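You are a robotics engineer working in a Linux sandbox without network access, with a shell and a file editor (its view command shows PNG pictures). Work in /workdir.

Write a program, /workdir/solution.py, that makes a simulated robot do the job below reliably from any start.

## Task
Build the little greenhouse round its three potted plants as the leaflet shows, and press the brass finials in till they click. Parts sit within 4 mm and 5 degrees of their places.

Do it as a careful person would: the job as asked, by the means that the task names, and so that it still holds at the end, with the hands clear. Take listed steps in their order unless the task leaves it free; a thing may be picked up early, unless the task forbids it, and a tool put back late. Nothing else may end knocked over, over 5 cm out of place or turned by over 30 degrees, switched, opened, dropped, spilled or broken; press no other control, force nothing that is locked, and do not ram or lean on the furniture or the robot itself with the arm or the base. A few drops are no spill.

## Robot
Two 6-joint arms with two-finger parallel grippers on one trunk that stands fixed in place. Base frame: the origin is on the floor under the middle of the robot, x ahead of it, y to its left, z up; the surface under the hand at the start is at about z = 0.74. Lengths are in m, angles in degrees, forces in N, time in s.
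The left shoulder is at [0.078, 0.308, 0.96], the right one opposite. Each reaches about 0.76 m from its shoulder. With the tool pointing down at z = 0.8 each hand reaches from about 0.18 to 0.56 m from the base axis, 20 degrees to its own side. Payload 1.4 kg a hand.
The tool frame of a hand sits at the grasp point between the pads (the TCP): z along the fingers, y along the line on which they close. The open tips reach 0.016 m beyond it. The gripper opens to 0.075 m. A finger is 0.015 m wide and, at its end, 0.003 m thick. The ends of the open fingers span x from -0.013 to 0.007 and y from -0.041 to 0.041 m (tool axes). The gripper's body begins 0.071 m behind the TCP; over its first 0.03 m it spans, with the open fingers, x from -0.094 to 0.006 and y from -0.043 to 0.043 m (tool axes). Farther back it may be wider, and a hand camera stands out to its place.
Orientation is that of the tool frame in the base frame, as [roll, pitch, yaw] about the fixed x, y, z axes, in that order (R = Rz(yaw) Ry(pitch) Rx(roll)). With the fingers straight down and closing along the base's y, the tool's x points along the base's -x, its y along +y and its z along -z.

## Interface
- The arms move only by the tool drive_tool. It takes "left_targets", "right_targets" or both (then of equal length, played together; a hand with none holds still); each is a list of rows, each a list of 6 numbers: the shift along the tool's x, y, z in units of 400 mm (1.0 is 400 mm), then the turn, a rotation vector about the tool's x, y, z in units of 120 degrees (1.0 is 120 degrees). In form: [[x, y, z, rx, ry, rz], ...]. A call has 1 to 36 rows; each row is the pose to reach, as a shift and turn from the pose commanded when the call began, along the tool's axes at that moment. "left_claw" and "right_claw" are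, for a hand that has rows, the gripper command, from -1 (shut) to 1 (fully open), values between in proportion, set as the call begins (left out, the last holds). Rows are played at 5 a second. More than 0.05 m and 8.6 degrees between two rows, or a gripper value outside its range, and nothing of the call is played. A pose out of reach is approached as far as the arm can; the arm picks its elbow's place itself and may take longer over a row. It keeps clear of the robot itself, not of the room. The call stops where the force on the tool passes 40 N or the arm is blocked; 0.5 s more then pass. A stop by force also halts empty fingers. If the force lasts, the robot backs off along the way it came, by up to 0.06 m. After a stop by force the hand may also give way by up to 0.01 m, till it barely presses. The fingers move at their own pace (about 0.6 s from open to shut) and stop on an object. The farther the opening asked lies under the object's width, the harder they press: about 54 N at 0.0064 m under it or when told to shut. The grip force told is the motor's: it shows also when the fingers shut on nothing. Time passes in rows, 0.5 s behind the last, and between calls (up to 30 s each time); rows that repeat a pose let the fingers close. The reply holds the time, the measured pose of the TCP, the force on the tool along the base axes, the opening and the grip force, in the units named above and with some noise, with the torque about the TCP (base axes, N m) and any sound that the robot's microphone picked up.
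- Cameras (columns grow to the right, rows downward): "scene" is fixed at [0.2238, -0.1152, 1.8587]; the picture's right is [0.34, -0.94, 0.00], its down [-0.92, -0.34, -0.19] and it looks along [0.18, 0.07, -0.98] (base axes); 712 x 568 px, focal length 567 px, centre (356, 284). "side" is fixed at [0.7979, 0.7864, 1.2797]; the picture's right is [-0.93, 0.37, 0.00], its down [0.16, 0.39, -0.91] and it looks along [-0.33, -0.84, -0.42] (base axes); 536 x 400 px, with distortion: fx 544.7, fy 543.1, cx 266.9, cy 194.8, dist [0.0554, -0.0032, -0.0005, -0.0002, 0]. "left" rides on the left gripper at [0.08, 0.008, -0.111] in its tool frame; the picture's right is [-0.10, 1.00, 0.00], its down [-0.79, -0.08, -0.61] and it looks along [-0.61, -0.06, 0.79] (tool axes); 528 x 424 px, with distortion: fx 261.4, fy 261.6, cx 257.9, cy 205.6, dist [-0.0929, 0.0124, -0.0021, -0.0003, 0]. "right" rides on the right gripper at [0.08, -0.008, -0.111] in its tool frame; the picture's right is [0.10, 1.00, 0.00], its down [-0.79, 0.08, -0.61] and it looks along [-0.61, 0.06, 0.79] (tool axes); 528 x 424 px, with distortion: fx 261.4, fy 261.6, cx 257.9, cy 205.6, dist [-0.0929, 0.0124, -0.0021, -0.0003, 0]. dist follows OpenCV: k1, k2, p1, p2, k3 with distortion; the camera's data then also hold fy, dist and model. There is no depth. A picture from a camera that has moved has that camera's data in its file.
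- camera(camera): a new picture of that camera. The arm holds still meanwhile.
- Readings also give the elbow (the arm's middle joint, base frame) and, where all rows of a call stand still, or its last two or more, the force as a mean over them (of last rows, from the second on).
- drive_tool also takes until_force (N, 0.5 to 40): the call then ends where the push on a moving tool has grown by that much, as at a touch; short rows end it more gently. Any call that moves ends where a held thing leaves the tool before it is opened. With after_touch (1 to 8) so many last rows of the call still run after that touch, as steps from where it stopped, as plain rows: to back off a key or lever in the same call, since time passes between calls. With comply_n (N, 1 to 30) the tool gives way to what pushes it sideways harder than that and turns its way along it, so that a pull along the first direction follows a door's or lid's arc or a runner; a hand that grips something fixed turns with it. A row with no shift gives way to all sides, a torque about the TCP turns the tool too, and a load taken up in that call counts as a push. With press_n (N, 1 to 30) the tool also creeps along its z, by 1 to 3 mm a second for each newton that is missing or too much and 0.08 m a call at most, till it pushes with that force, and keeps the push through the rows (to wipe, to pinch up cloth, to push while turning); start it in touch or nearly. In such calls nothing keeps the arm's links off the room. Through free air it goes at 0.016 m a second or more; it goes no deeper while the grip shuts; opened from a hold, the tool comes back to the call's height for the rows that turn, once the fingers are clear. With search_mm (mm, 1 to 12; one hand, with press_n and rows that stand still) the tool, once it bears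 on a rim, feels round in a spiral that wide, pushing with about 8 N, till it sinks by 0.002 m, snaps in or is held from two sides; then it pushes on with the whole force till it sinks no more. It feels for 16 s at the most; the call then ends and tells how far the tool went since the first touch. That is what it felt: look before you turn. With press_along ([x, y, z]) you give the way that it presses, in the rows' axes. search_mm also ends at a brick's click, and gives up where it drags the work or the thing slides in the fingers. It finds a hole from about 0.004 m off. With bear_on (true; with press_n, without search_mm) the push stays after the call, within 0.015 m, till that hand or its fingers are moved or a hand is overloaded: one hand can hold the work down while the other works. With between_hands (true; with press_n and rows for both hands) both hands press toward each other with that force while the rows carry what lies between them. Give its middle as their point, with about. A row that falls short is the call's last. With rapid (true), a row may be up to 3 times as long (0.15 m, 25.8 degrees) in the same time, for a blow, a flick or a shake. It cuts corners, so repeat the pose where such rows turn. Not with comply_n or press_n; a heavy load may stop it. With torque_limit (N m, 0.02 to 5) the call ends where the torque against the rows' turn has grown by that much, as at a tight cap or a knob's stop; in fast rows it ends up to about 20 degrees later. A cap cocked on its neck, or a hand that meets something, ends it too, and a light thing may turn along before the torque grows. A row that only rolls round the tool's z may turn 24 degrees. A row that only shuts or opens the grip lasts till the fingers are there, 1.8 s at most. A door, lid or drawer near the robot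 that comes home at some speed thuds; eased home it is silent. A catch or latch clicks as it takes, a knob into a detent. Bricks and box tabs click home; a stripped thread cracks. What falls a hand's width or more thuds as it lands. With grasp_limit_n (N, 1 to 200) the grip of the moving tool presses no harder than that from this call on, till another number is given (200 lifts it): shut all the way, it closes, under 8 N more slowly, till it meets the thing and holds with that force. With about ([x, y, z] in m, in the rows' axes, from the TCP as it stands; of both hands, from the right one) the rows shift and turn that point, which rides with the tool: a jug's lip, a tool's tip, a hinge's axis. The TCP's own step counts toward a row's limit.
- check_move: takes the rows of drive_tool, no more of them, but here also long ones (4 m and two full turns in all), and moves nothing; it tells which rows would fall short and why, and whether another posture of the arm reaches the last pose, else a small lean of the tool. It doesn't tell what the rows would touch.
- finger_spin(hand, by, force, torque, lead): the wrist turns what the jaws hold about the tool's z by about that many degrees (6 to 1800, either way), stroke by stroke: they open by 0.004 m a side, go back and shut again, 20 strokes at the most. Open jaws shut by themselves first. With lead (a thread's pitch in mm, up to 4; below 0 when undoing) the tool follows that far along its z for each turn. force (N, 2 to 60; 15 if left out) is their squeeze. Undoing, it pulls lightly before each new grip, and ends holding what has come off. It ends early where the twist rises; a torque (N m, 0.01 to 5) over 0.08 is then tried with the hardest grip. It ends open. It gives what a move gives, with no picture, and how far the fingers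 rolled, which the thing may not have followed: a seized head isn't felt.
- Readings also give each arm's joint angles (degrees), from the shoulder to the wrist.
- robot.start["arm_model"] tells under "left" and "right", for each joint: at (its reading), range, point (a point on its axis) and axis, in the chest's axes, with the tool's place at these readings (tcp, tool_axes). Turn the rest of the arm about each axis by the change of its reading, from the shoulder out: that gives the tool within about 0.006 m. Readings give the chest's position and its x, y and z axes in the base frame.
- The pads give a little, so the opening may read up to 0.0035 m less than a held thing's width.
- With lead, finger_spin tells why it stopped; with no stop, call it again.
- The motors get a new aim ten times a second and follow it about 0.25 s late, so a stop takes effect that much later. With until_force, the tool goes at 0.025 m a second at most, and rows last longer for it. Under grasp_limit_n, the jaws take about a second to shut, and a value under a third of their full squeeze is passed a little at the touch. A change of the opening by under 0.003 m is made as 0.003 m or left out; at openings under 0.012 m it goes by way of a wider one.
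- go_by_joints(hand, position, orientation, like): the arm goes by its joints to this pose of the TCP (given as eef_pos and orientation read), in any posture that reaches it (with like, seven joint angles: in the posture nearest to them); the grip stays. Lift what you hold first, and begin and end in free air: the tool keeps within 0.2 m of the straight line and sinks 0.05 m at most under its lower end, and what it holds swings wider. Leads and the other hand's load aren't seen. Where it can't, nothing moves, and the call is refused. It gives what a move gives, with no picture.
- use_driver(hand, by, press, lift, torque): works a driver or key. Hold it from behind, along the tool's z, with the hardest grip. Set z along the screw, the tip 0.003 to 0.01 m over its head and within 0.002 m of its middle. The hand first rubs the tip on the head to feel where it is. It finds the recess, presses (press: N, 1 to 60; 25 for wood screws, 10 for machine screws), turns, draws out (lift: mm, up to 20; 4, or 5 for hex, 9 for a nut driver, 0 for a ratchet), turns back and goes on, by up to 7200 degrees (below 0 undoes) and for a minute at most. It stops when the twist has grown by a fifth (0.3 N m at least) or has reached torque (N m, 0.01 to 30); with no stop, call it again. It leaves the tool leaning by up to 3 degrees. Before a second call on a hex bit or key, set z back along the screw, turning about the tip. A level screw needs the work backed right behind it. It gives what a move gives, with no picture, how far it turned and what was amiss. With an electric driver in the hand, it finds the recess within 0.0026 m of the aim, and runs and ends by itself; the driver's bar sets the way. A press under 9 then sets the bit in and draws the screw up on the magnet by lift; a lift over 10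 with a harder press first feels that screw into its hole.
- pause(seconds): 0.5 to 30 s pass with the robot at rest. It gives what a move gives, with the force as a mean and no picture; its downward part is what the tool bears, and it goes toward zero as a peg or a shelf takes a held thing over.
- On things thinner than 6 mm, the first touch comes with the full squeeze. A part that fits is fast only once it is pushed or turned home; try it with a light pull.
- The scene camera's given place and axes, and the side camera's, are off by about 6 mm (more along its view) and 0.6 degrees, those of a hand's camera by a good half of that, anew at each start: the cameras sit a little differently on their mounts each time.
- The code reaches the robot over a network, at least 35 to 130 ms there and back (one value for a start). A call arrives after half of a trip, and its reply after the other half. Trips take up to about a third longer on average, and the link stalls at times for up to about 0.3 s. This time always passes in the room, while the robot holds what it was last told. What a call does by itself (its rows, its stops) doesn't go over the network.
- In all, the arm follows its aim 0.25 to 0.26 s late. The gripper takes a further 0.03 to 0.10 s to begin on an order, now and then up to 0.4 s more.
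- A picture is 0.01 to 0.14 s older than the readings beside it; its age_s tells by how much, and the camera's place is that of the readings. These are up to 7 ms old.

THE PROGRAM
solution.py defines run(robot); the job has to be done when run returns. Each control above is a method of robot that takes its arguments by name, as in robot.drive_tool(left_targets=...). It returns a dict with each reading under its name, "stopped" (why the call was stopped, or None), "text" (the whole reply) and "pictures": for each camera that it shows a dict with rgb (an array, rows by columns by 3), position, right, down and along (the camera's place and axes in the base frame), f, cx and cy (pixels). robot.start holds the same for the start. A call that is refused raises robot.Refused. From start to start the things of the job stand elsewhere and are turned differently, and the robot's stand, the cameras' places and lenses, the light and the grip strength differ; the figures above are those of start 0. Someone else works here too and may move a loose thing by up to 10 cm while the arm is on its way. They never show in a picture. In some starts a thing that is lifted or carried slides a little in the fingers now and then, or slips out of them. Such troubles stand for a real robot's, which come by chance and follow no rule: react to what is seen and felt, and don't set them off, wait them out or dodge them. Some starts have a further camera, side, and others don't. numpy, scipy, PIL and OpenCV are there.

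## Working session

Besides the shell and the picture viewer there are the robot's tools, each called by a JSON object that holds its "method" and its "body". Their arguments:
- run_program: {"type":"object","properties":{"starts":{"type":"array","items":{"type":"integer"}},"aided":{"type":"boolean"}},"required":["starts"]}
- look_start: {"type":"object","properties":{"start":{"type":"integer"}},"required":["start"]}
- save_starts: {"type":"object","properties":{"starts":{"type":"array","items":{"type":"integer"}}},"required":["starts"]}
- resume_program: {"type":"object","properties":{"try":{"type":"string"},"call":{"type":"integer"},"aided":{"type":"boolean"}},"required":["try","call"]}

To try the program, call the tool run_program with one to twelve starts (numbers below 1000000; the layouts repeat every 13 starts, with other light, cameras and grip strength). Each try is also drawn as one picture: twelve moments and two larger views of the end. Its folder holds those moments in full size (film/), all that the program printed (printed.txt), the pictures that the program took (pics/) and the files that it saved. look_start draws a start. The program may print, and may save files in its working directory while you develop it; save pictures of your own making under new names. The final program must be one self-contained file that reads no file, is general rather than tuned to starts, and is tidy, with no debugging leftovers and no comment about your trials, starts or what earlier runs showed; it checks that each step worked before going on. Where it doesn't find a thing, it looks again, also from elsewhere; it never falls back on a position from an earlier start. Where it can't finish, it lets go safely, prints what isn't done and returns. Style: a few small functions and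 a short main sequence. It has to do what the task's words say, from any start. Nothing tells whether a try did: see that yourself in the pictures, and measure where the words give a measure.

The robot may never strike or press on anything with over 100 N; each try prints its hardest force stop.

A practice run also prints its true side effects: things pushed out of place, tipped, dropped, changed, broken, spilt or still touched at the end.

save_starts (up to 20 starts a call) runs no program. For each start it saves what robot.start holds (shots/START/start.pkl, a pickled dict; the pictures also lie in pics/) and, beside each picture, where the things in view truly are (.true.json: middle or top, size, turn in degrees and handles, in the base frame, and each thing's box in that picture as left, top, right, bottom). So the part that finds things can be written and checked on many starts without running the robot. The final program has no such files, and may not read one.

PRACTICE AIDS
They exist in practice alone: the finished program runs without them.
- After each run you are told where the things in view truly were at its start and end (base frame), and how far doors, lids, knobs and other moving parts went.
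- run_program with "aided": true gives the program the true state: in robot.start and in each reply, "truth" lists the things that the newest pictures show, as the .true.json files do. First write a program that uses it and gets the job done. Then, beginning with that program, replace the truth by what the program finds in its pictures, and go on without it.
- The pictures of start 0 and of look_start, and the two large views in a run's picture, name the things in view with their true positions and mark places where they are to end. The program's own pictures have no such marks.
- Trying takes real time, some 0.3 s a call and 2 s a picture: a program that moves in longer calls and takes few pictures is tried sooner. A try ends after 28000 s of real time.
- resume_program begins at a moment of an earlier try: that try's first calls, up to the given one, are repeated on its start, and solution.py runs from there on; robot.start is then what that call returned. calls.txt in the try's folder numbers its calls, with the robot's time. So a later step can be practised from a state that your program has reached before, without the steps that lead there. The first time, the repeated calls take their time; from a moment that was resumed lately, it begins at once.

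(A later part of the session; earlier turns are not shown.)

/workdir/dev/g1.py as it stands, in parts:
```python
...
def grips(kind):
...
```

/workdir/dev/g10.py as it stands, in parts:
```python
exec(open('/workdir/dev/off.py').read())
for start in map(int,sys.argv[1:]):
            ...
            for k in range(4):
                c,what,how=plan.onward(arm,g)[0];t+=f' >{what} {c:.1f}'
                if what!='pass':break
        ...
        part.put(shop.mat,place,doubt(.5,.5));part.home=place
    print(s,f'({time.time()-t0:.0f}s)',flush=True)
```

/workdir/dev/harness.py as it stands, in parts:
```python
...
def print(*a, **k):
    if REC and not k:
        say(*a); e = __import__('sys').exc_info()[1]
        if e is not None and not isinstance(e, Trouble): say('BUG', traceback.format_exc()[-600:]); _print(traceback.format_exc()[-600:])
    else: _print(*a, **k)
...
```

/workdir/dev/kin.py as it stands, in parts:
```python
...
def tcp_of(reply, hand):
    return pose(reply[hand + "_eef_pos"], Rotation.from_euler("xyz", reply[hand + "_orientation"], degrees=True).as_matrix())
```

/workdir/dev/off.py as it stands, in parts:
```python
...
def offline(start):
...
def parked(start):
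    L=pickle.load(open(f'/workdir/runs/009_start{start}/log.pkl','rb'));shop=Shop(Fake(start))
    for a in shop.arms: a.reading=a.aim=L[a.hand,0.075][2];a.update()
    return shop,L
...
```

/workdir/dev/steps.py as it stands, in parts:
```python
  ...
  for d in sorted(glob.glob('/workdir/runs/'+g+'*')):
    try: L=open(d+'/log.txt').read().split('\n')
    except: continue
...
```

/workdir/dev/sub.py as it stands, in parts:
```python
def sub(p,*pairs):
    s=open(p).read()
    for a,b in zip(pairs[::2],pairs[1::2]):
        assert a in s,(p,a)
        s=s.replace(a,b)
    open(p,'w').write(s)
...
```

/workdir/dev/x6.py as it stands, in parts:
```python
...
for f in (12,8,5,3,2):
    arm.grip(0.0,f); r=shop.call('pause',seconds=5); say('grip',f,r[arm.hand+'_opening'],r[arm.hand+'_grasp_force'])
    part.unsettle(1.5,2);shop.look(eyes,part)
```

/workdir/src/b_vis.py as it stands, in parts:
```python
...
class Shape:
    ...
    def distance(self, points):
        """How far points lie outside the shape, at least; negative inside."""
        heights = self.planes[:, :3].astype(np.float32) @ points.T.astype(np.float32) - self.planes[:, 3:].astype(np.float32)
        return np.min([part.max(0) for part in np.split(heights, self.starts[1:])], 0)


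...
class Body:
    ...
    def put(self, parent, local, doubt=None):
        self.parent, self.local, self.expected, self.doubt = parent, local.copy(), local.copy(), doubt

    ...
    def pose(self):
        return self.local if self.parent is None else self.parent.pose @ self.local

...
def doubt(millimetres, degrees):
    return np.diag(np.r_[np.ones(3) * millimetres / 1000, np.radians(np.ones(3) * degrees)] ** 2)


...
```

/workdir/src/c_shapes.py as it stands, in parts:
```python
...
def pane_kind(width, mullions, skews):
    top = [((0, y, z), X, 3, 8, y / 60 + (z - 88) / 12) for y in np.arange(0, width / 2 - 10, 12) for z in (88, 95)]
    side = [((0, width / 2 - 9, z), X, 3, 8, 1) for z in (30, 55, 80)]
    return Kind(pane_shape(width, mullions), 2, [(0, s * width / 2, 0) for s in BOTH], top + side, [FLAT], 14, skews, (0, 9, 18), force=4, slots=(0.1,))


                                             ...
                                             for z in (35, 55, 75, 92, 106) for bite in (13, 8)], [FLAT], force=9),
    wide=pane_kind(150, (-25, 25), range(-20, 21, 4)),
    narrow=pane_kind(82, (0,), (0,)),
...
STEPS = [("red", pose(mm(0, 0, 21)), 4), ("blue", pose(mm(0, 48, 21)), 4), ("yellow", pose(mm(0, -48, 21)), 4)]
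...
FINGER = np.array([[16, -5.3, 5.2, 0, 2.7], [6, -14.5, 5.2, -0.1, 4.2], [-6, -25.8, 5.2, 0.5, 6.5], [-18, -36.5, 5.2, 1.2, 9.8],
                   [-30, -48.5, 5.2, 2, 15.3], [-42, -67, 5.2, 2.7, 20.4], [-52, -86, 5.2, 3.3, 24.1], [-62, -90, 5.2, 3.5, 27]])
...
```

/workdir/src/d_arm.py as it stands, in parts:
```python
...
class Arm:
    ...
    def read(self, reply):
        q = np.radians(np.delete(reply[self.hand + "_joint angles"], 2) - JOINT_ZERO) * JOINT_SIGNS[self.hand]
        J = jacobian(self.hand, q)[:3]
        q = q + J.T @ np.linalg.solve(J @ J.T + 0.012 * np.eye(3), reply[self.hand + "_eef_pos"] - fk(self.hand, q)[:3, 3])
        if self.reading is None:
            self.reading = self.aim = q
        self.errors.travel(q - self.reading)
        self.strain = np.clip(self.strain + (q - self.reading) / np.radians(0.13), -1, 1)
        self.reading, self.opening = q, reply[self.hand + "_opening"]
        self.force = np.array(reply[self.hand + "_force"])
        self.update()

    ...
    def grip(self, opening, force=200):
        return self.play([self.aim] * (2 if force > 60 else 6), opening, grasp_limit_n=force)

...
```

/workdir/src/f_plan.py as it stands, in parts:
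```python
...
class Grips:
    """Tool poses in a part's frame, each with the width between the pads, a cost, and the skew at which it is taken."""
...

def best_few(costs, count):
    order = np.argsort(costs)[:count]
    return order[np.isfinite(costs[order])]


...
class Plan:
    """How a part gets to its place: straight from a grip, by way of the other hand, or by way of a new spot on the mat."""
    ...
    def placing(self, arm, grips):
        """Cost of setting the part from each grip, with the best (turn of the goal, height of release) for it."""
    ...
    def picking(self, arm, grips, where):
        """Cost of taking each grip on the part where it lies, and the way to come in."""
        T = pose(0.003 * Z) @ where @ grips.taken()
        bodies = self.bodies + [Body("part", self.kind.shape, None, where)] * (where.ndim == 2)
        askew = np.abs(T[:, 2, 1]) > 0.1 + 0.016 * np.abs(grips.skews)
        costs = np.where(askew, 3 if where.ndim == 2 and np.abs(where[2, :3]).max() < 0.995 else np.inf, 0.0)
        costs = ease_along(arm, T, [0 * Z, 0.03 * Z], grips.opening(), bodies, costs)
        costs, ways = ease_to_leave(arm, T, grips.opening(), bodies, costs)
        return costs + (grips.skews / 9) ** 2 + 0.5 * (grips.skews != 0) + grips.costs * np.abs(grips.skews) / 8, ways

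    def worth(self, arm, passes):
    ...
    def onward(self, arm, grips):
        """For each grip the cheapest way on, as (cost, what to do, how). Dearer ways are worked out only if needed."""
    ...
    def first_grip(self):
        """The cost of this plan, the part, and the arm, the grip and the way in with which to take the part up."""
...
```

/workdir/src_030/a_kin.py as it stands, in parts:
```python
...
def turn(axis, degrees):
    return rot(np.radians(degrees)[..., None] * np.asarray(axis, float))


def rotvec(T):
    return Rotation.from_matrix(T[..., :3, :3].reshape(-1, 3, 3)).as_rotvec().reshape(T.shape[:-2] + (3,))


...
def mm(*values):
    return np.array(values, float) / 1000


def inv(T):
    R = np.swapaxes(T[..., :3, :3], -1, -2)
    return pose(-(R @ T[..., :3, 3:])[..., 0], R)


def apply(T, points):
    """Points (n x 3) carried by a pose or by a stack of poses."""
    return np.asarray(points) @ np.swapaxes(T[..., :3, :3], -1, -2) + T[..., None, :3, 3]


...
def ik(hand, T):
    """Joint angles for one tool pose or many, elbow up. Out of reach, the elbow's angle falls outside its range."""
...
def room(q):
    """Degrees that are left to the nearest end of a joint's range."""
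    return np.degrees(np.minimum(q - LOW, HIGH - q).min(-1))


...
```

View /tmp/a.jpg

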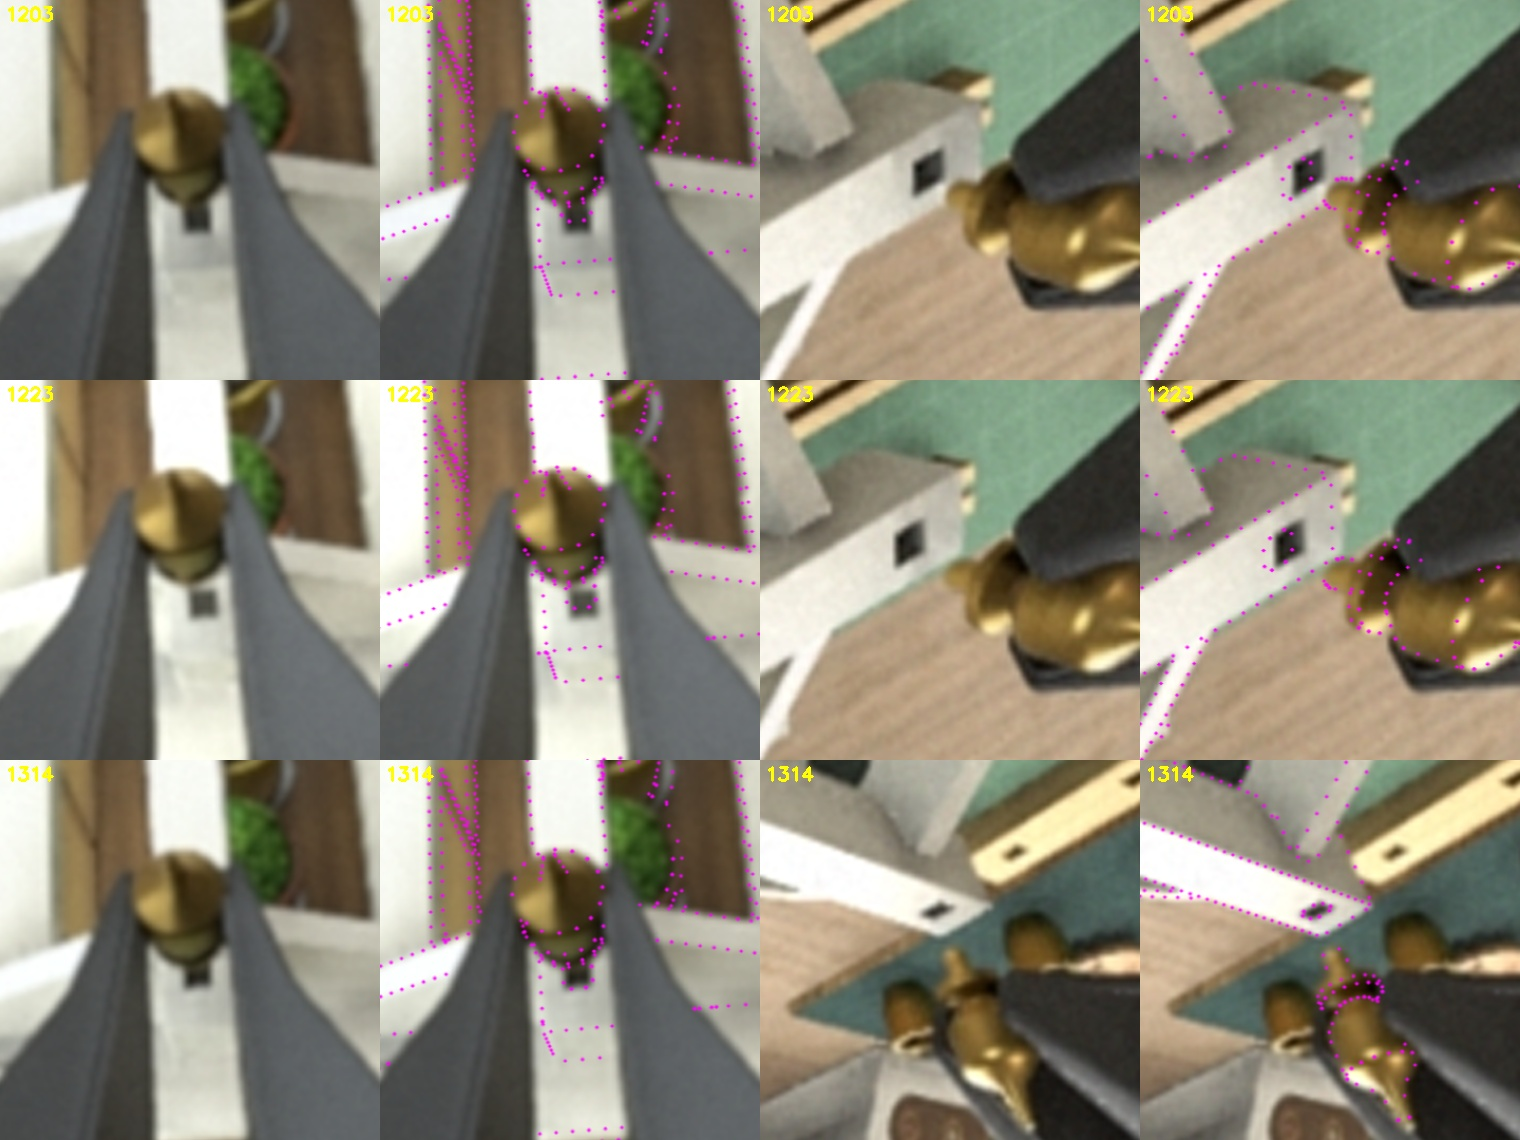

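```bash
cd /workdir && cat > dev/p1.py <<'EOF'
"""hand motion round each wide pick: p1.py RUN..."""
exec(open('/workdir/dev/off.py').read())
import re
U=np.array([1000]*3+[57.3]*3)
for g in sys.argv[1:]:
  for d in sorted(glob.glob('/workdir/runs/'+g+'*')):
    L=pickle.load(open(d+'/log.pkl','rb'));txt=open(d+'/log.txt').read().split('\n')
    for l in txt:
        m=re.match(r"\[(\d+)\] take \('wide', '(\w+)'",l)
        if not m: continue
        n,h=int(m[1]),m[2]
        P=lambda r:pose(r[h+'_eef_pos'],Rotation.from_euler('xyz',r[h+'_orientation'],degrees=True).as_matrix())
        ks=[i for i,e in enumerate(L) if n<e[0]<n+45 and e[2].get(h+'_claw')==-1 and 'grasp_limit_n' in e[2]]
        if not ks: continue
        k=ks[0];T0=P(L[k-1][3]);print(d[-11:],re.sub(r' +',' ',l)[:120],'x %.3f'%T0[0,3],'z',T0[:3,2])
        for e in L[k:k+4]:
            T=P(e[3]);print('    ',e[0],e[2].get('grasp_limit_n'),(np.r_[T[:3,3]-T0[:3,3],rotvec(T@inv(T0))]*U).round(1),'op %.1f'%(e[3][h+'_opening']*1000),'F',e[3][h+'_force'],e[3][h+'_grasp_force'])
            if e[2].get('grasp_limit_n')==200 and e is not L[k]: break
EOF
python dev/p1.py 031 030_start24 030_start18 2>&1 | cut -c1-190
```

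```text
031_start26 [549] take ('wide', 'left', 'at', ([ 57.9, 224.9, 0.1]), 'tilt', 67.0, 'skew', -4, ([ 0. , 7.4, 91.1])) x 0.622 z [ 0.2  -0.75 -0.63]
     578 25 [-5.4 -0.2 -0.7  0.3  0.9 -0.6] op 3.8 F [2.5, 3.0, 1.0] 27.2
     579 None [-1.2  6.4 50.9  1.6 -0.6 -0.8] op 2.5 F [5.1, -0.7, -0.6] 25.8
     580 200 [-4.2  6.5 52.5  1.5 -0.  -0.8] op 2.2 F [-2.5, -0.5, -3.2] 53.7
031_start26 [562] take ('wide', 'left', 'at', ([ 57.8, 225.1, -0.3]), 'tilt', 52.0, 'skew', -8, ([ 0. , 54.3, 92.9])) x 0.622 z [ 0.2  -0.75 -0.63]
     578 25 [-5.4 -0.2 -0.7  0.3  0.9 -0.6] op 3.8 F [2.5, 3.0, 1.0] 27.2
     579 None [-1.2  6.4 50.9  1.6 -0.6 -0.8] op 2.5 F [5.1, -0.7, -0.6] 25.8
     580 200 [-4.2  6.5 52.5  1.5 -0.  -0.8] op 2.2 F [-2.5, -0.5, -3.2] 53.7
031_start26 [798] take ('wide', 'left', 'at', ([109.3, 225.3, -0.1]), 'tilt', 53.0, 'skew', -16, ([ 0. , 6.3, 92.9])) x 0.672 z [ 0.34 -0.75 -0.57]
     808 25 [ 0.2 -2.7  8.5 -1.  -0.2 -0.8] op 6.7 F [2.8, 1.4, 3.4] 23.2
     809 None [-4.5  0.4 13.8  1.2  1.5 -2.1] op 5.5 F [-8.0, 1.3, -5.9] 27.2
     810 12 [-1.6  1.5 14.8  1.3  1.3 -1.9] op 5.9 F [8.7, -1.9, -2.6] 12.5
     811 None [-1.5 -7.2 77.2 -1.5 -1.5 -1.4] op 0.0 F [1.4, 0.9, -0.9] 32.5
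031_start27 [450] take ('wide', 'left', 'at', ([ 58. , 224.6, 0.4]), 'tilt', 30.0, 'skew', 0, ([ 0. , 28. , 94.9])) x 0.516 z [-0.   -0.49 -0.87]
     460 200 [ 0.  -0.1 -0.3 -0.   0.1 -0. ] op 2.1 F [-1.5, 1.0, 2.8] 55.9
     461 None [ 0.1  1.2 44.9  0.1  0.7  0.1] op 2.1 F [-0.4, 0.2, -2.3] 56.2
     462 200 [-0.1  1.2 45.2  0.1  0.8  0.1] op 2.1 F [0.1, 0.2, -2.8] 55.7
031_start27 [521] take ('wide', 'left', 'at', ([109.9, 224.5, 0.1]), 'tilt', 22.0, 'skew', -4, ([ 0. , 3.1, 95.4])) x 0.568 z [ 0.06 -0.38 -0.92]
     534 25 [-3.5  0.2 -0.4  0.1  0.8  0.1] op 2.6 F [-1.0, 0.9, 5.8] 25.4
     535 None [-3.9  3.1 51.   0.1  0.7  0.1] op 2.5 F [-7.1, 0.8, -1.7] 24.7
     536 200 [-4.   3.2 51.   0.1  0.7  0.1] op 2.5 F [-6.1, 0.0, -2.7] 24.5
031_start28 [401] take ('wide', 'left', 'at', ([ 58.2, 224.9, 0.2]), 'tilt', 53.0, 'skew', 0, ([ 0. , 30.3, 92.9])) x 0.623 z [ 0.13 -0.85 -0.5 ]
     421 25 [-1.5 -0.3 -1.2 -0.1 -0.1 -0.7] op 4.3 F [-3.8, 0.3, 2.8] 22.6
     422 None [-9.   2.9  9.1  3.6  2.  -1.1] op 3.4 F [-4.4, 0.1, -5.6] 22.6
     423 12 [-4.2  2.4 27.7  1.8  1.4 -0.9] op 2.8 F [-0.4, -0.7, -1.2] 9.7
     424 None [-2.3  2.  38.   0.4  0.9 -0.4] op 2.8 F [8.5, -0.8, -1.0] 9.0
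031_start28 [412] take ('wide', 'left', 'at', ([110.1, 224.7, 0.2]), 'tilt', 60.0, 'skew', -8, ([-0. , -5.1, 92. ])) x 0.623 z [ 0.13 -0.85 -0.5 ]
     421 25 [-1.5 -0.3 -1.2 -0.1 -0.1 -0.7] op 4.3 F [-3.8, 0.3, 2.8] 22.6
     422 None [-9.   2.9  9.1  3.6  2.  -1.1] op 3.4 F [-4.4, 0.1, -5.6] 22.6
     423 12 [-4.2  2.4 27.7  1.8  1.4 -0.9] op 2.8 F [-0.4, -0.7, -1.2] 9.7
     424 None [-2.3  2.  38.   0.4  0.9 -0.4] op 2.8 F [8.5, -0.8, -1.0] 9.0
031_start28 [532] take ('wide', 'left', 'at', ([ 52.7, 235.3, 0.6]), 'tilt', 60.0, 'skew', 0, ([-0. , -5.1, 92. ])) x 0.565 z [-0.   -0.77 -0.64]
     573 200 [-0.5 -0.4  0.   0.   0.2 -0. ] op 2.2 F [-2.8, -0.6, 0.7] 51.3
     574 None [-1.7  2.2 41.9  0.1  0.9  0.1] op 2.2 F [-5.1, -0.7, -1.3] 50.8
     575 200 [-2.1  2.1 42.   0.1  1.   0.1] op 2.2 F [-4.9, -1.5, -1.8] 50.7
031_start28 [544] take ('wide', 'left', 'at', ([ 63.4, 234.4, 0.6]), 'tilt', 60.0, 'skew', -4, ([-0. , -5.1, 92. ])) x 0.565 z [-0.   -0.77 -0.64]
     573 200 [-0.5 -0.4  0.   0.   0.2 -0. ] op 2.2 F [-2.8, -0.6, 0.7] 51.3
     574 None [-1.7  2.2 41.9  0.1  0.9  0.1] op 2.2 F [-5.1, -0.7, -1.3] 50.8
     575 200 [-2.1  2.1 42.   0.1  1.   0.1] op 2.2 F [-4.9, -1.5, -1.8] 50.7
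031_start28 [556] take ('wide', 'left', 'at', ([ 60.5, 237.1, 0.5]), 'tilt', 52.0, 'skew', 0, ([ 0. , 30.3, 92.9])) x 0.565 z [-0.   -0.77 -0.64]
     573 200 [-0.5 -0.4  0.   0.   0.2 -0. ] op 2.2 F [-2.8, -0.6, 0.7] 51.3
     574 None [-1.7  2.2 41.9  0.1  0.9  0.1] op 2.2 F [-5.1, -0.7, -1.3] 50.8
     575 200 [-2.1  2.1 42.   0.1  1.   0.1] op 2.2 F [-4.9, -1.5, -1.8] 50.7
031_start29 [375] take ('wide', 'left', 'at', ([ 58.2, 224.7, 0.3]), 'tilt', 52.0, 'skew', -12, ([ 0. , 6.3, 92.9])) x 0.620 z [ 0.23 -0.79 -0.57]
     388 25 [-6.1 -0.6 -0.3  0.   0.9 -0.9] op 6.5 F [-2.3, 1.7, 1.9] 40.3
     389 None [-11.1   2.2   4.4   2.7   3.   -2.1] op 4.6 F [-5.3, -2.8, -11.1] 24.8
     390 12 [-10.4   3.    5.9   2.7   2.9  -2. ] op 4.9 F [0.6, 0.4, -3.4] 12.4
     391 None [-4.9  4.3 60.5  0.3  0.1 -0.1] op 2.7 F [-2.0, -0.8, -1.2] 9.3
031_start29 [547] take ('wide', 'left', 'at', ([110. , 224.8, 0.3]), 'tilt', 52.0, 'skew', -20, ([ -0. , -29.7, 92.9])) x 0.670 z [ 0.36 -0.77 -0.53]
     563 25 [-0.8  0.1 -0.7 -0.1  0.5  0.3] op 13.7 F [0.5, 1.5, 1.4] 21.7
     564 None [-10.9   7.    8.3   3.1   4.6   0.3] op 9.9 F [-6.1, 0.8, -7.8] 21.2
     565 12 [-8.9  8.8 12.8  2.5  4.2  0.4] op 10.3 F [-2.2, 0.7, -3.3] 11.7
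     566 None [-9.6  8.3 16.5  2.3  4.1  0.8] op 9.9 F [6.2, 3.7, -2.4] 9.5
031_start29 [614] take ('wide', 'left', 'at', ([111.3, 223.6, -0.4]), 'tilt', 59.0, 'skew', -20, ([ -0. , -17.1, 92. ])) x 0.668 z [ 0.35 -0.82 -0.45]
     625 25 [-1.1 -0.3 -4.2  0.   0.3  0.1] op 16.0 F [-0.9, 0.9, 3.3] 22.4
     626 200 [-1.   0.  -4.6  0.2  0.4  0.2] op 35.0 F [-2.1, 0.0, 0.8] 0.1
031_start29 [640] take ('wide', 'left', 'at', ([108.7, 221.9, 0.8]), 'tilt', 37.0, 'skew', -20, ([ -0. , -19.1, 94.3])) x 0.671 z [ 0.37 -0.56 -0.74]
     652 25 [-2.2  0.1  3.3  0.1  0.4 -0.1] op 9.1 F [0.8, 2.7, 2.3] 29.7
     653 None [-8.   2.2  4.   0.5  2.9 -1. ] op 7.6 F [3.6, 0.7, -1.1] 22.3
     654 12 [-7.9  2.2  4.   0.6  2.8 -1.1] op 7.6 F [3.1, 0.0, -0.7] 21.0
     655 None [-9.5  6.7  8.7  0.7  3.1 -0.6] op 7.2 F [7.4, 2.3, -2.5] 19.3
031_start29 [687] take ('wide', 'left', 'at', ([109.8, 225.4, -0.1]), 'tilt', 53.0, 'skew', -20, ([ -0. , -17.7, 92.9])) x 0.665 z [ 0.38 -0.75 -0.54]
     700 25 [-0.9  0.  -2.7 -0.1 -0.  -0.2] op 14.1 F [-2.0, 2.0, 4.3] 23.9
     701 200 [-1.4  0.9 -1.8  0.  -0.5 -0.7] op 35.0 F [0.1, 0.0, -0.8] 0.1
031_start29 [802] take ('wide', 'left', 'at', ([110.2, 224.9, -0. ]), 'tilt', 52.0, 'skew', -20, ([ -0. , -29.7, 92.9])) x 0.669 z [ 0.35 -0.76 -0.55]
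     813 25 [-0.4 -0.5  0.7  0.   0.2 -0. ] op 11.4 F [-5.3, 1.1, 2.4] 21.7
     814 None [-9.9  8.4 11.3  2.8  3.8 -0.4] op 8.0 F [-3.5, 2.3, -0.9] 31.8
     815 12 [-9.3  8.7 13.3  2.3  3.4 -0.5] op 8.0 F [-3.3, 0.4, -2.5] 29.8
     816 None [-9.7  8.5 17.7  2.3  3.2 -0.4] op 8.0 F [0.6, 1.8, -4.2] 29.7
031_start29 [919] take ('wide', 'left', 'at', ([112.1, 223.2, -1.1]), 'tilt', 67.0, 'skew', -20, ([ -0. , -16.6, 91.1])) x 0.665 z [ 0.37 -0.86 -0.36]
     931 25 [ 1.6  0.3  2.  -0.2 -0.9 -0.2] op 16.0 F [1.6, 2.0, 1.1] 22.0
     932 200 [ 2.5  0.2  2.4 -0.2 -1.3 -0.3] op 35.0 F [2.5, 1.3, 0.3] 0.0
031_start29 [962] take ('wide', 'left', 'at', ([110.4, 222.4, -0.6]), 'tilt', 52.0, 'skew', -20, ([ -0. , -29.7, 92.9])) x 0.666 z [ 0.38 -0.75 -0.54]
     974 25 [-1.7  0.   0.1  0.1  0.2 -0.5] op 11.8 F [2.2, 1.7, 1.5] 21.2
     975 None [-9.3 10.  17.1  4.1  3.3  0.4] op 8.4 F [-1.9, 2.0, -7.2] 20.6
     976 12 [-10.   15.5  24.    3.7   3.3   0.3] op 6.8 F [-1.0, 2.7, -4.9] 33.7
     977 None [-10.9  14.2  25.1   3.8   3.4   0.2] op 6.8 F [2.2, 3.3, -7.3] 34.1
031_start29 [1001] take ('wide', 'left', 'at', ([110.1, 225.8, -0.3]), 'tilt', 53.0, 'skew', -20, ([ -0. , -29.7, 92.9])) x 0.669 z [ 0.35 -0.77 -0.54]
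     1015 25 [-2.1 -0.4  0.9 -0.6  0.1 -0.7] op 11.4 F [3.4, 1.0, 2.1] 22.5
     1016 None [-10.7   5.1  11.    2.3   3.3  -0.7] op 8.4 F [-4.2, 3.1, -1.3] 25.8
     1017 12 [-10.5  10.8  17.8   2.2   3.8  -0.2] op 7.6 F [-5.5, 0.5, -3.5] 23.3
     1018 None [-8.9  9.6 21.1  2.   3.  -0.2] op 7.6 F [4.1, 3.8, -4.7] 22.8
031_start29 [1050] take ('wide', 'left', 'at', ([110.4, 226. , -0.2]), 'tilt', 53.0, 'skew', -20, ([ -0. , -29.7, 92.9])) x 0.664 z [ 0.39 -0.75 -0.54]
     1063 25 [-0.7  0.2 -2.2 -0.5 -0.4 -0.3] op 12.9 F [-2.4, -0.5, 2.8] 23.4
     1064 None [-7.1  7.3 13.6  2.6  2.5  0.1] op 9.5 F [0.9, 1.8, -5.8] 20.6
     1065 12 [-6.4 12.1 21.7  2.4  2.4  1. ] op 9.1 F [1.3, 2.0, -4.7] 9.3
     1066 None [-5.4 11.  24.5  2.3  2.2  1.1] op 8.7 F [-1.8, 1.4, -6.7] 8.1
030_start24 [294] take ('wide', 'left', 'at', ([ 58.2, 225. , 0. ]), 'tilt', 37.0, 'skew', -8, ([ 0. , 4.9, 94.3])) x 0.574 z [ 0.16 -0.57 -0.8 ]
     319 25 [-9.6 -2.1  0.3  0.1  1.6 -1.4] op 5.5 F [-1.6, 3.1, 2.2] 23.1
     320 None [-7.9 -0.3 40.6  1.1  1.9 -2. ] op 2.5 F [-0.4, 0.1, -1.7] 22.2
     321 200 [-9.3 -0.3 40.8  1.1  2.4 -1.9] op 2.1 F [0.1, -1.0, -1.3] 56.6
030_start24 [305] take ('wide', 'left', 'at', ([ 58. , 224.7, -0. ]), 'tilt', 37.0, 'skew', -8, ([ 0. , 4.9, 94.3])) x 0.574 z [ 0.16 -0.57 -0.8 ]
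     319 25 [-9.6 -2.1  0.3  0.1  1.6 -1.4] op 5.5 F [-1.6, 3.1, 2.2] 23.1
     320 None [-7.9 -0.3 40.6  1.1  1.9 -2. ] op 2.5 F [-0.4, 0.1, -1.7] 22.2
     321 200 [-9.3 -0.3 40.8  1.1  2.4 -1.9] op 2.1 F [0.1, -1.0, -1.3] 56.6
030_start24 [1386] take ('wide', 'right', 'at', ([-46.3, -0.2, 18.5]), 'tilt', 37.0, 'skew', 0, ([ -0. , -28.9, 94.3])) x 0.456 z [-0.05  0.59 -0.81]
     1395 200 [ 0.5  0.3 -0.5  0.1 -0.2  0. ] op 2.1 F [0.9, -1.1, 4.5] 57.2
     1396 None [ 2.8 -0.6 25.5 -0.2  0.2  0. ] op 2.1 F [0.8, 0.3, -2.9] 57.2
     1397 None [ 3.9 -1.8 52.7 -0.5  0.6  0.1] op 2.1 F [-0.2, -0.2, -1.9] 57.0
     1398 None [  3.2  -2.9 139.7   0.5  -1.1   2.8] op 2.1 F [-4.4, -1.2, -1.2] 56.9
030_start18 [321] take ('wide', 'left', 'at', ([ 57.9, 225.1, 0. ]), 'tilt', 37.0, 'skew', 0, ([ 0. , 4.9, 94.3])) x 0.570 z [ 0.03 -0.61 -0.79]
     332 200 [ 0.1  0.1 -0.2 -0.  -0.1 -0. ] op 2.4 F [-2.2, -0.1, 2.0] 54.8
     333 None [ 0.3  3.2 51.6 -0.  -0.2  0.2] op 2.0 F [-7.3, 0.0, -1.5] 54.5
     334 None [-107.4 -228.2  163.5   -0.4    1.4   -0.4] op 1.6 F [0.9, 0.0, 0.6] 55.5
     335 None [-106.5 -227.9  162.8   -0.4    1.4   -0.4] op 1.6 F [-1.6, 0.2, -1.3] 54.8
```

```bash
cd /workdir && sed -n 60,128p src/a_kin.py
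```

```text
def norm(v):
    return np.linalg.norm(v, axis=-1)


def unit(v):
    return np.asarray(v, float) / norm(v)[..., None]


def nudge(twist):
    return pose(twist[..., :3], rot(twist[..., 3:]))


def twist_of(T):
    return np.concatenate([T[..., :3, 3], rotvec(T)], -1)


def adjoint(T):
    """Carries a small shift and turn from the axes of a pose to those of its parent."""
    R = T[:3, :3]
    return np.block([[R, np.cross(T[:3, 3], R.T).T], [0 * R, R]])


def shifts(T, points):
    """How points move for a small shift and turn of a pose in its own axes (points x 3 x 6)."""
    by_turn = np.cross(T[:3, :3].T, (points - T[:3, 3])[:, None]).transpose(0, 2, 1)
    return np.concatenate([np.broadcast_to(T[:3, :3], by_turn.shape), by_turn], 2)


def chain(hand, q):
    """Frames of the six links and of the tool, for one set of joint angles or many."""
    shifts = [SHOULDER * (1, SIDE[hand], 1), SHOULDER_OUT * X, UPPER_ARM * Z, FOREARM, WRIST * X, 0 * X]
    T, frames = np.eye(4), []
    for k, (shift, axis) in enumerate(zip(shifts, JOINT_AXES)):
        T = T @ pose(shift, rot(q[..., k, None] * np.eye(3)[axis]))
        frames.append(T)
    return frames + [T @ pose((HAND, 0, -HAND_OFFSET), TOOL_AXES)]


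def fk(hand, q):
    return chain(hand, q)[-1]


def ik(hand, T):
    """Joint angles for one tool pose or many, elbow up. Out of reach, the elbow's angle falls outside its range."""
    R = T[..., :3, :3]
    x, y, z = np.moveaxis(T[..., :3, 3] - HAND * R[..., 2] - HAND_OFFSET * R[..., 0] - SHOULDER * (1, SIDE[hand], 1), -1, 0)
    q1 = np.arctan2(y, x)
    M = turn(Z, -np.degrees(q1)) @ R @ TOOL_AXES.T
    pitch = (np.arctan2(-M[..., 2, 0], M[..., 0, 0]) + np.pi / 2) % (2 * np.pi) - np.pi / 2
    out, up = np.hypot(x, y) - SHOULDER_OUT - WRIST * np.cos(pitch), z + WRIST * np.sin(pitch)
    fore = norm(FOREARM)
    cosine = (out ** 2 + up ** 2 - UPPER_ARM ** 2 - fore ** 2) / (2 * UPPER_ARM * fore)
    bend = np.arccos(np.clip(cosine, -1, 1))
    q2 = np.arctan2(out, up) - np.arctan2(fore * np.sin(bend), UPPER_ARM + fore * np.cos(bend))
    q3 = bend - np.arctan2(FOREARM[0], FOREARM[2])
    return np.stack([q1, q2, q3, pitch - q2 - q3, np.arcsin(np.clip(M[..., 1, 0], -1, 1)), np.arctan2(-M[..., 1, 2], M[..., 1, 1])], -1)


def room(q):
    """Degrees that are left to the nearest end of a joint's range."""
    return np.degrees(np.minimum(q - LOW, HIGH - q).min(-1))


def jacobian(hand, q):
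    """Shift and turn of the tool, in base axes, for a turn of each joint."""
    *links, tool = chain(hand, q)
    axes = np.stack([T[..., :3, axis] for T, axis in zip(links, JOINT_AXES)], -2)
    arms = tool[..., None, :3, 3] - np.stack([T[..., :3, 3] for T in links], -2)
    return np.swapaxes(np.concatenate([np.cross(axes, arms), axes], -1), -1, -2)
```

```bash
cd /workdir && sed -n 1,32p src/a_kin.py && cat > dev/p2.py <<'EOF'
exec(open('/workdir/dev/off.py').read())
for start in (0,7,6,3,2,11):
    shop=offline(start);arm=shop.arms[0]
    for rack in (110,58):
        part=[p for p in shop.parts if p.name=='wide' and abs(p.local[0,3]*1000-rack)<1][0];s=f'S{start} {shop.mat.pose[:2,3]} rack{rack}:'
        for tilt in (-45,-30,-15,0,15,30,45,60,75):
            best='--'
            for sk in range(0,40,2):
                Ts=[]
                for y in (-48,-24,0,24,48):
                  for sx in (1,-1):
                    R=turn(X,-float(tilt))@np.c_[np.cross(sx*X,-Z),sx*X,-Z]
                    for sg in (1,-1): Ts.append(part.pose@pose(mm(0,y,99),R)@pose(mm(0,0,-10))@pose(R=turn(X,float(sg*sk))))
                Ts=np.array(Ts);r=np.minimum(arm.room(arm.ik(Ts)),arm.room(arm.ik(pose(.03*Z)@Ts)))
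                if r.max()>8: best=f'{sk}';break
            s+=f' t{tilt}:{best}'
        print(s)
EOF
python dev/p2.py
```

```text
"""Builds the little greenhouse: finds the parts, plans grips for both arms, and sets each part under the hand cameras."""
import contextlib
import copy
import itertools
from collections import Counter

import cv2
import numpy as np
from scipy.linalg import block_diag
from scipy.spatial.transform import Rotation

# ---------------------------------------------------------------- poses and arm kinematics

X, Y, Z = np.eye(3)
HANDS = ("left", "right")
SIDE = {"left": 1, "right": -1}
SHOULDER, SHOULDER_OUT, UPPER_ARM, FOREARM = np.array([0.06, 0.3, 0.96]), 0.02, 0.264, (0.245, 0, 0.06)
WRIST, HAND, HAND_OFFSET = 0.074, 0.1663, 0.044
JOINT_AXES = (2, 1, 1, 1, 2, 0)
JOINT_SIGNS = {"left": np.array([-1, 1, 1, 1, 1, -1]), "right": np.array([1, 1, 1, 1, -1, 1])}
JOINT_ZERO = np.array([0, 0, 90, 0, 90, 0])
LOW, HIGH = np.radians([-148, -88, -64, -88, -88, -118]), np.radians([148, 118, 85, 88, 88, 118])
TOOL_AXES = np.array([[0, 0, 1], [0, 1, 0], [-1, 0, 0.0]])


def rot(v):
    v = np.asarray(v, float)
    return Rotation.from_rotvec(v.reshape(-1, 3)).as_matrix().reshape(v.shape + (3,))


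def turn(axis, degrees):
    return rot(np.radians(degrees)[..., None] * np.asarray(axis, float))
S0 [ 0.56 -0.12] rack110: t-45:38 t-30:36 t-15:32 t0:28 t15:26 t30:22 t45:20 t60:18 t75:12
S0 [ 0.56 -0.12] rack58: t-45:28 t-30:24 t-15:20 t0:16 t15:14 t30:10 t45:8 t60:4 t75:2
S7 [ 0.56 -0.07] rack110: t-45:32 t-30:32 t-15:30 t0:26 t15:24 t30:22 t45:20 t60:18 t75:12
S7 [ 0.56 -0.07] rack58: t-45:24 t-30:20 t-15:18 t0:16 t15:14 t30:10 t45:8 t60:6 t75:4
S6 [ 0.56 -0.02] rack110: t-45:28 t-30:28 t-15:28 t0:26 t15:24 t30:22 t45:20 t60:18 t75:14
S6 [ 0.56 -0.02] rack58: t-45:20 t-30:18 t-15:16 t0:14 t15:14 t30:10 t45:10 t60:8 t75:6
S3 [0.56 0.04] rack110: t-45:26 t-30:26 t-15:26 t0:26 t15:26 t30:24 t45:22 t60:20 t75:18
S3 [0.56 0.04] rack58: t-45:16 t-30:14 t-15:14 t0:14 t15:14 t30:12 t45:12 t60:10 t75:10
S2 [ 0.51 -0.12] rack110: t-45:30 t-30:26 t-15:22 t0:18 t15:14 t30:12 t45:8 t60:6 t75:2
S2 [ 0.51 -0.12] rack58: t-45:20 t-30:16 t-15:10 t0:6 t15:2 t30:0 t45:0 t60:0 t75:0
S11 [0.51 0.04] rack110: t-45:16 t-30:16 t-15:16 t0:14 t15:14 t30:12 t45:12 t60:12 t75:10
S11 [0.51 0.04] rack58: t-45:8 t-30:6 t-15:4 t0:4 t15:2 t30:2 t45:2 t60:4 t75:6
```

```bash
cd /workdir && cp -r src src_031 && cat > /tmp/e.py <<'EOF'
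exec(open('/workdir/dev/sub.py').read())
sub('/workdir/src/c_shapes.py','for z in (88, 95)]','for z in (88, 95, 99)]','range(-20, 21, 4)','range(-28, 29, 4)')
sub('/workdir/src/f_plan.py','''def best_few(''','''def overlap(shape, poses):
    """How far back from their tips the fingers lie on a part, for tool poses in its frame."""
    z = np.linspace(16, -34, 26)
    edges = np.array([np.c_[np.interp(-z, -FINGER[:, 0], x), 0 * z, z] for x in FINGER.T[1:3]]).reshape(-1, 3) / 1000
    on = shape.distance(apply(poses, edges).reshape(-1, 3)).reshape(len(poses), len(edges)) < 0.0005
    return (on * (0.016 - edges[:, 2])).max(1)


def best_few(''','''        return costs + (grips.skews / 9) ** 2 + 0.5 * (grips.skews != 0) + grips.costs * np.abs(grips.skews) / 8, ways
''','''        twisted = np.isfinite(costs) & (grips.skews != 0)
        if twisted.any():  # skewed fingers twist a pane in its rack, the more so the longer they lie on it
            skews = np.abs(grips.skews[twisted])
            costs[twisted] += 0.5 + (skews / 20) ** 2 + np.minimum(skews / 10, 1) * (overlap(self.kind.shape, grips.poses[twisted]) / 0.012) ** 2
        return costs, ways
''')
EOF
python /tmp/e.py && cat > dev/p3.py <<'EOF'
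exec(open('/workdir/dev/off.py').read())
ST=eval(sys.argv[1])
for start in map(int,sys.argv[2:]):
  for dx,dy,yaw in ST:
    shop=offline(start);s=f'S{start} {shop.mat.pose[:2,3]} {dx},{dy},{yaw}:';t0=time.time()
    shop.base.put(shop.mat,pose(mm(dx,dy,0),turn(Z,float(yaw))))
    for i,(name,place,depth) in enumerate(STEPS[:9]):
        some=[p for p in shop.parts if p.name==name and p.home is None];part=some[-1]
        if i in (7,8):
            plan=Plan(shop,part,place,depth/1000)
            c,_,*g=plan.first_grip()
            if np.isfinite(c):
                arm,g,way=g;s+=f' | {c:.1f} sk{g.skews[0]:.0f} t{np.degrees(np.arccos(np.clip(-g.poses[0][2,2],-1,1))):.0f} lev{overlap(part.shape,g.poses)[0]*1000:.0f} y{g.poses[0][1,3]*1000:.0f}'
                c,what,how=plan.onward(arm,g)[0];s+=f' {what} {c:.1f}'
                if what=='place':
                    T=shop.base.pose@how[0]@g.poses[0];q=np.degrees(arm.ik(np.array([pose((depth/1000+.007)*Z)@T,pose(how[1]*Z)@T])))
                    s+=f' b{q[0,2]+76:.0f},{q[1,2]+76:.0f} w{q[0,4]:.0f} d{how[1]*1000:.0f}'
                    sw=Grips(np.array([g.poses[0]@pose(mm(0,0,10),turn(Y,a))@pose(mm(0,0,-10)) for a in (-5.,5.)]),np.repeat(g.widths,2),np.zeros(2))
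                    s+=f' swing {plan.placing(arm,sw)[0].round(1)}'
            else: s+=' | inf'
        part.put(shop.base,place,doubt(.5,.5));part.home=place
    print(s,f'{time.time()-t0:.0f}s',flush=True)
EOF
(python dev/p3.py "[(-20,0,18),(-20,0,26),(-40,0,18),(-40,0,26),(-45,0,0)]" 0 3 > /tmp/o1 & python dev/p3.py "[(0,0,0),(-20,0,18),(-20,0,26),(-40,0,18),(-40,0,0)]" 2 11 > /tmp/o2; wait; cat /tmp/o1 /tmp/o2)
```

```text
S0 [ 0.56 -0.12] -20,0,18: | 11.5 sk-8 t60 lev18 y55 place 6.5 b36,55 w-38 d18 swing [inf inf] | 7.8 sk-24 t45 lev12 y42 place 4.1 b30,58 w-23 d0 swing [2.9 inf] 8s
S0 [ 0.56 -0.12] -20,0,26: | 9.3 sk-12 t53 lev14 y54 place 5.7 b32,57 w-27 d0 swing [4.5 inf] | 7.6 sk-24 t45 lev12 y42 place 3.9 b35,61 w-17 d0 swing [2.9 inf] 6s
S0 [ 0.56 -0.12] -40,0,18: | 9.6 sk-12 t53 lev14 y54 place 6.1 b27,54 w-33 d0 swing [4.5 inf] | 7.4 sk-24 t45 lev12 y30 place 3.7 b35,61 w-22 d0 swing [2.8 inf] 9s
S0 [ 0.56 -0.12] -40,0,26: | 8.0 sk-12 t53 lev14 y30 place 4.5 b31,56 w-25 d0 swing [3.5 inf] | 6.9 sk-24 t38 lev12 y53 place 3.7 b28,59 w-13 d0 swing [2.4 inf] 10s
S0 [ 0.56 -0.12] -45,0,0: | 15.4 sk12 t23 lev10 y63 pass 13.9 | 8.3 sk-20 t53 lev14 y18 place 4.2 b33,58 w-40 d0 swing [3.4 inf] 6s
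S3 [0.56 0.04] -20,0,18: | 8.3 sk-16 t53 lev14 y18 place 4.3 b30,57 w-42 d0 swing [4.5 inf] | 5.9 sk-24 t38 lev12 y5 place 2.5 b39,66 w-25 d0 swing [2.1 1.9] 6s
S3 [0.56 0.04] -20,0,26: | 6.6 sk-16 t45 lev12 y30 place 3.7 b32,60 w-31 d0 swing [2.7 inf] | 5.8 sk-28 t30 lev10 y28 place 2.6 b35,64 w-17 d0 swing [1.4 inf] 5s
S3 [0.56 0.04] -40,0,18: | 6.7 sk-16 t45 lev12 y42 place 3.9 b33,61 w-36 d0 swing [2.8 inf] | 5.5 sk-28 t30 lev10 y4 place 2.3 b32,63 w-20 d0 swing [1.4 inf] 6s
S3 [0.56 0.04] -40,0,26: | 5.7 sk-16 t38 lev12 y53 place 3.3 b35,64 w-26 d0 swing [2.4 inf] | 5.4 sk-28 t30 lev10 y4 place 2.2 b34,64 w-16 d0 swing [1.4 inf] 9s
S3 [0.56 0.04] -45,0,0: | 10.5 sk20 t53 lev12 y66 place 7.6 b22,43 w-52 d18 swing [inf 6.5] | 5.8 sk-24 t38 lev12 y5 place 2.5 b37,65 w-33 d0 swing [2.  1.8] 10s
S2 [ 0.51 -0.12] 0,0,0: | 12.1 sk0 t23 lev18 y63 pass 12.1 | 7.2 sk-12 t45 lev12 y42 place 4.6 b24,55 w-35 d0 swing [2.8 inf] 12s
S2 [ 0.51 -0.12] -20,0,18: | 5.4 sk0 t53 lev32 y18 place 4.0 b32,55 w-30 d9 swing [6.3 inf] | 5.5 sk-12 t38 lev12 y53 place 3.3 b40,66 w-18 d0 swing [2.4 2.1] 12s
S2 [ 0.51 -0.12] -20,0,26: | 3.7 sk0 t45 lev28 y30 place 3.0 b29,56 w-20 d0 swing [3.1 inf] | 5.5 sk-16 t38 lev12 y41 place 3.1 b36,63 w-12 d0 swing [2.1 inf] 12s
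S2 [ 0.51 -0.12] -40,0,18: | 3.8 sk0 t45 lev28 y30 place 3.1 b28,56 w-25 d0 swing [3.1 inf] | 5.3 sk-16 t30 lev10 y52 place 3.4 b27,60 w-13 d0 swing [1.4 inf] 10s
S2 [ 0.51 -0.12] -40,0,0: | 7.5 sk0 t30 lev20 y52 pass 7.5 | 5.6 sk-12 t38 lev12 y53 place 3.4 b34,63 w-28 d0 swing [2.4 inf] 11s
S11 [0.51 0.04] 0,0,0: | 9.1 sk12 t53 lev12 y66 place 7.0 b27,46 w-52 d18 swing [5.7 6.2] | 4.7 sk-16 t30 lev10 y28 place 2.9 b33,64 w-27 d0 swing [1.3 inf] 17s
S11 [0.51 0.04] -20,0,18: | 4.5 sk-4 t38 lev16 y17 place 2.8 b28,59 w-28 d0 swing [2.1 inf] | 4.0 sk-16 t30 lev10 y4 place 2.2 b46,72 w-19 d0 swing [1.4 1.2] 6s
S11 [0.51 0.04] -20,0,26: | 3.7 sk-4 t38 lev16 y5 place 2.2 b35,63 w-24 d0 swing [2.1 inf] | 4.0 sk-16 t30 lev10 y4 place 2.2 b48,73 w-15 d0 swing [1.4 1.2] 4s
S11 [0.51 0.04] -40,0,18: | 3.7 sk-4 t38 lev16 y5 place 2.2 b37,64 w-27 d0 swing [2.1 2.6] | 3.7 sk-16 t15 lev8 y50 place 2.1 b44,72 w-9 d0 swing [0.5 inf] 5s
S11 [0.51 0.04] -40,0,0: | 5.7 sk4 t30 lev24 y4 place 3.5 b26,55 w-29 d0 swing [inf 2.5] | 4.0 sk-16 t30 lev10 y4 place 2.1 b48,74 w-25 d0 swing [1.3 1.1] 5s
```

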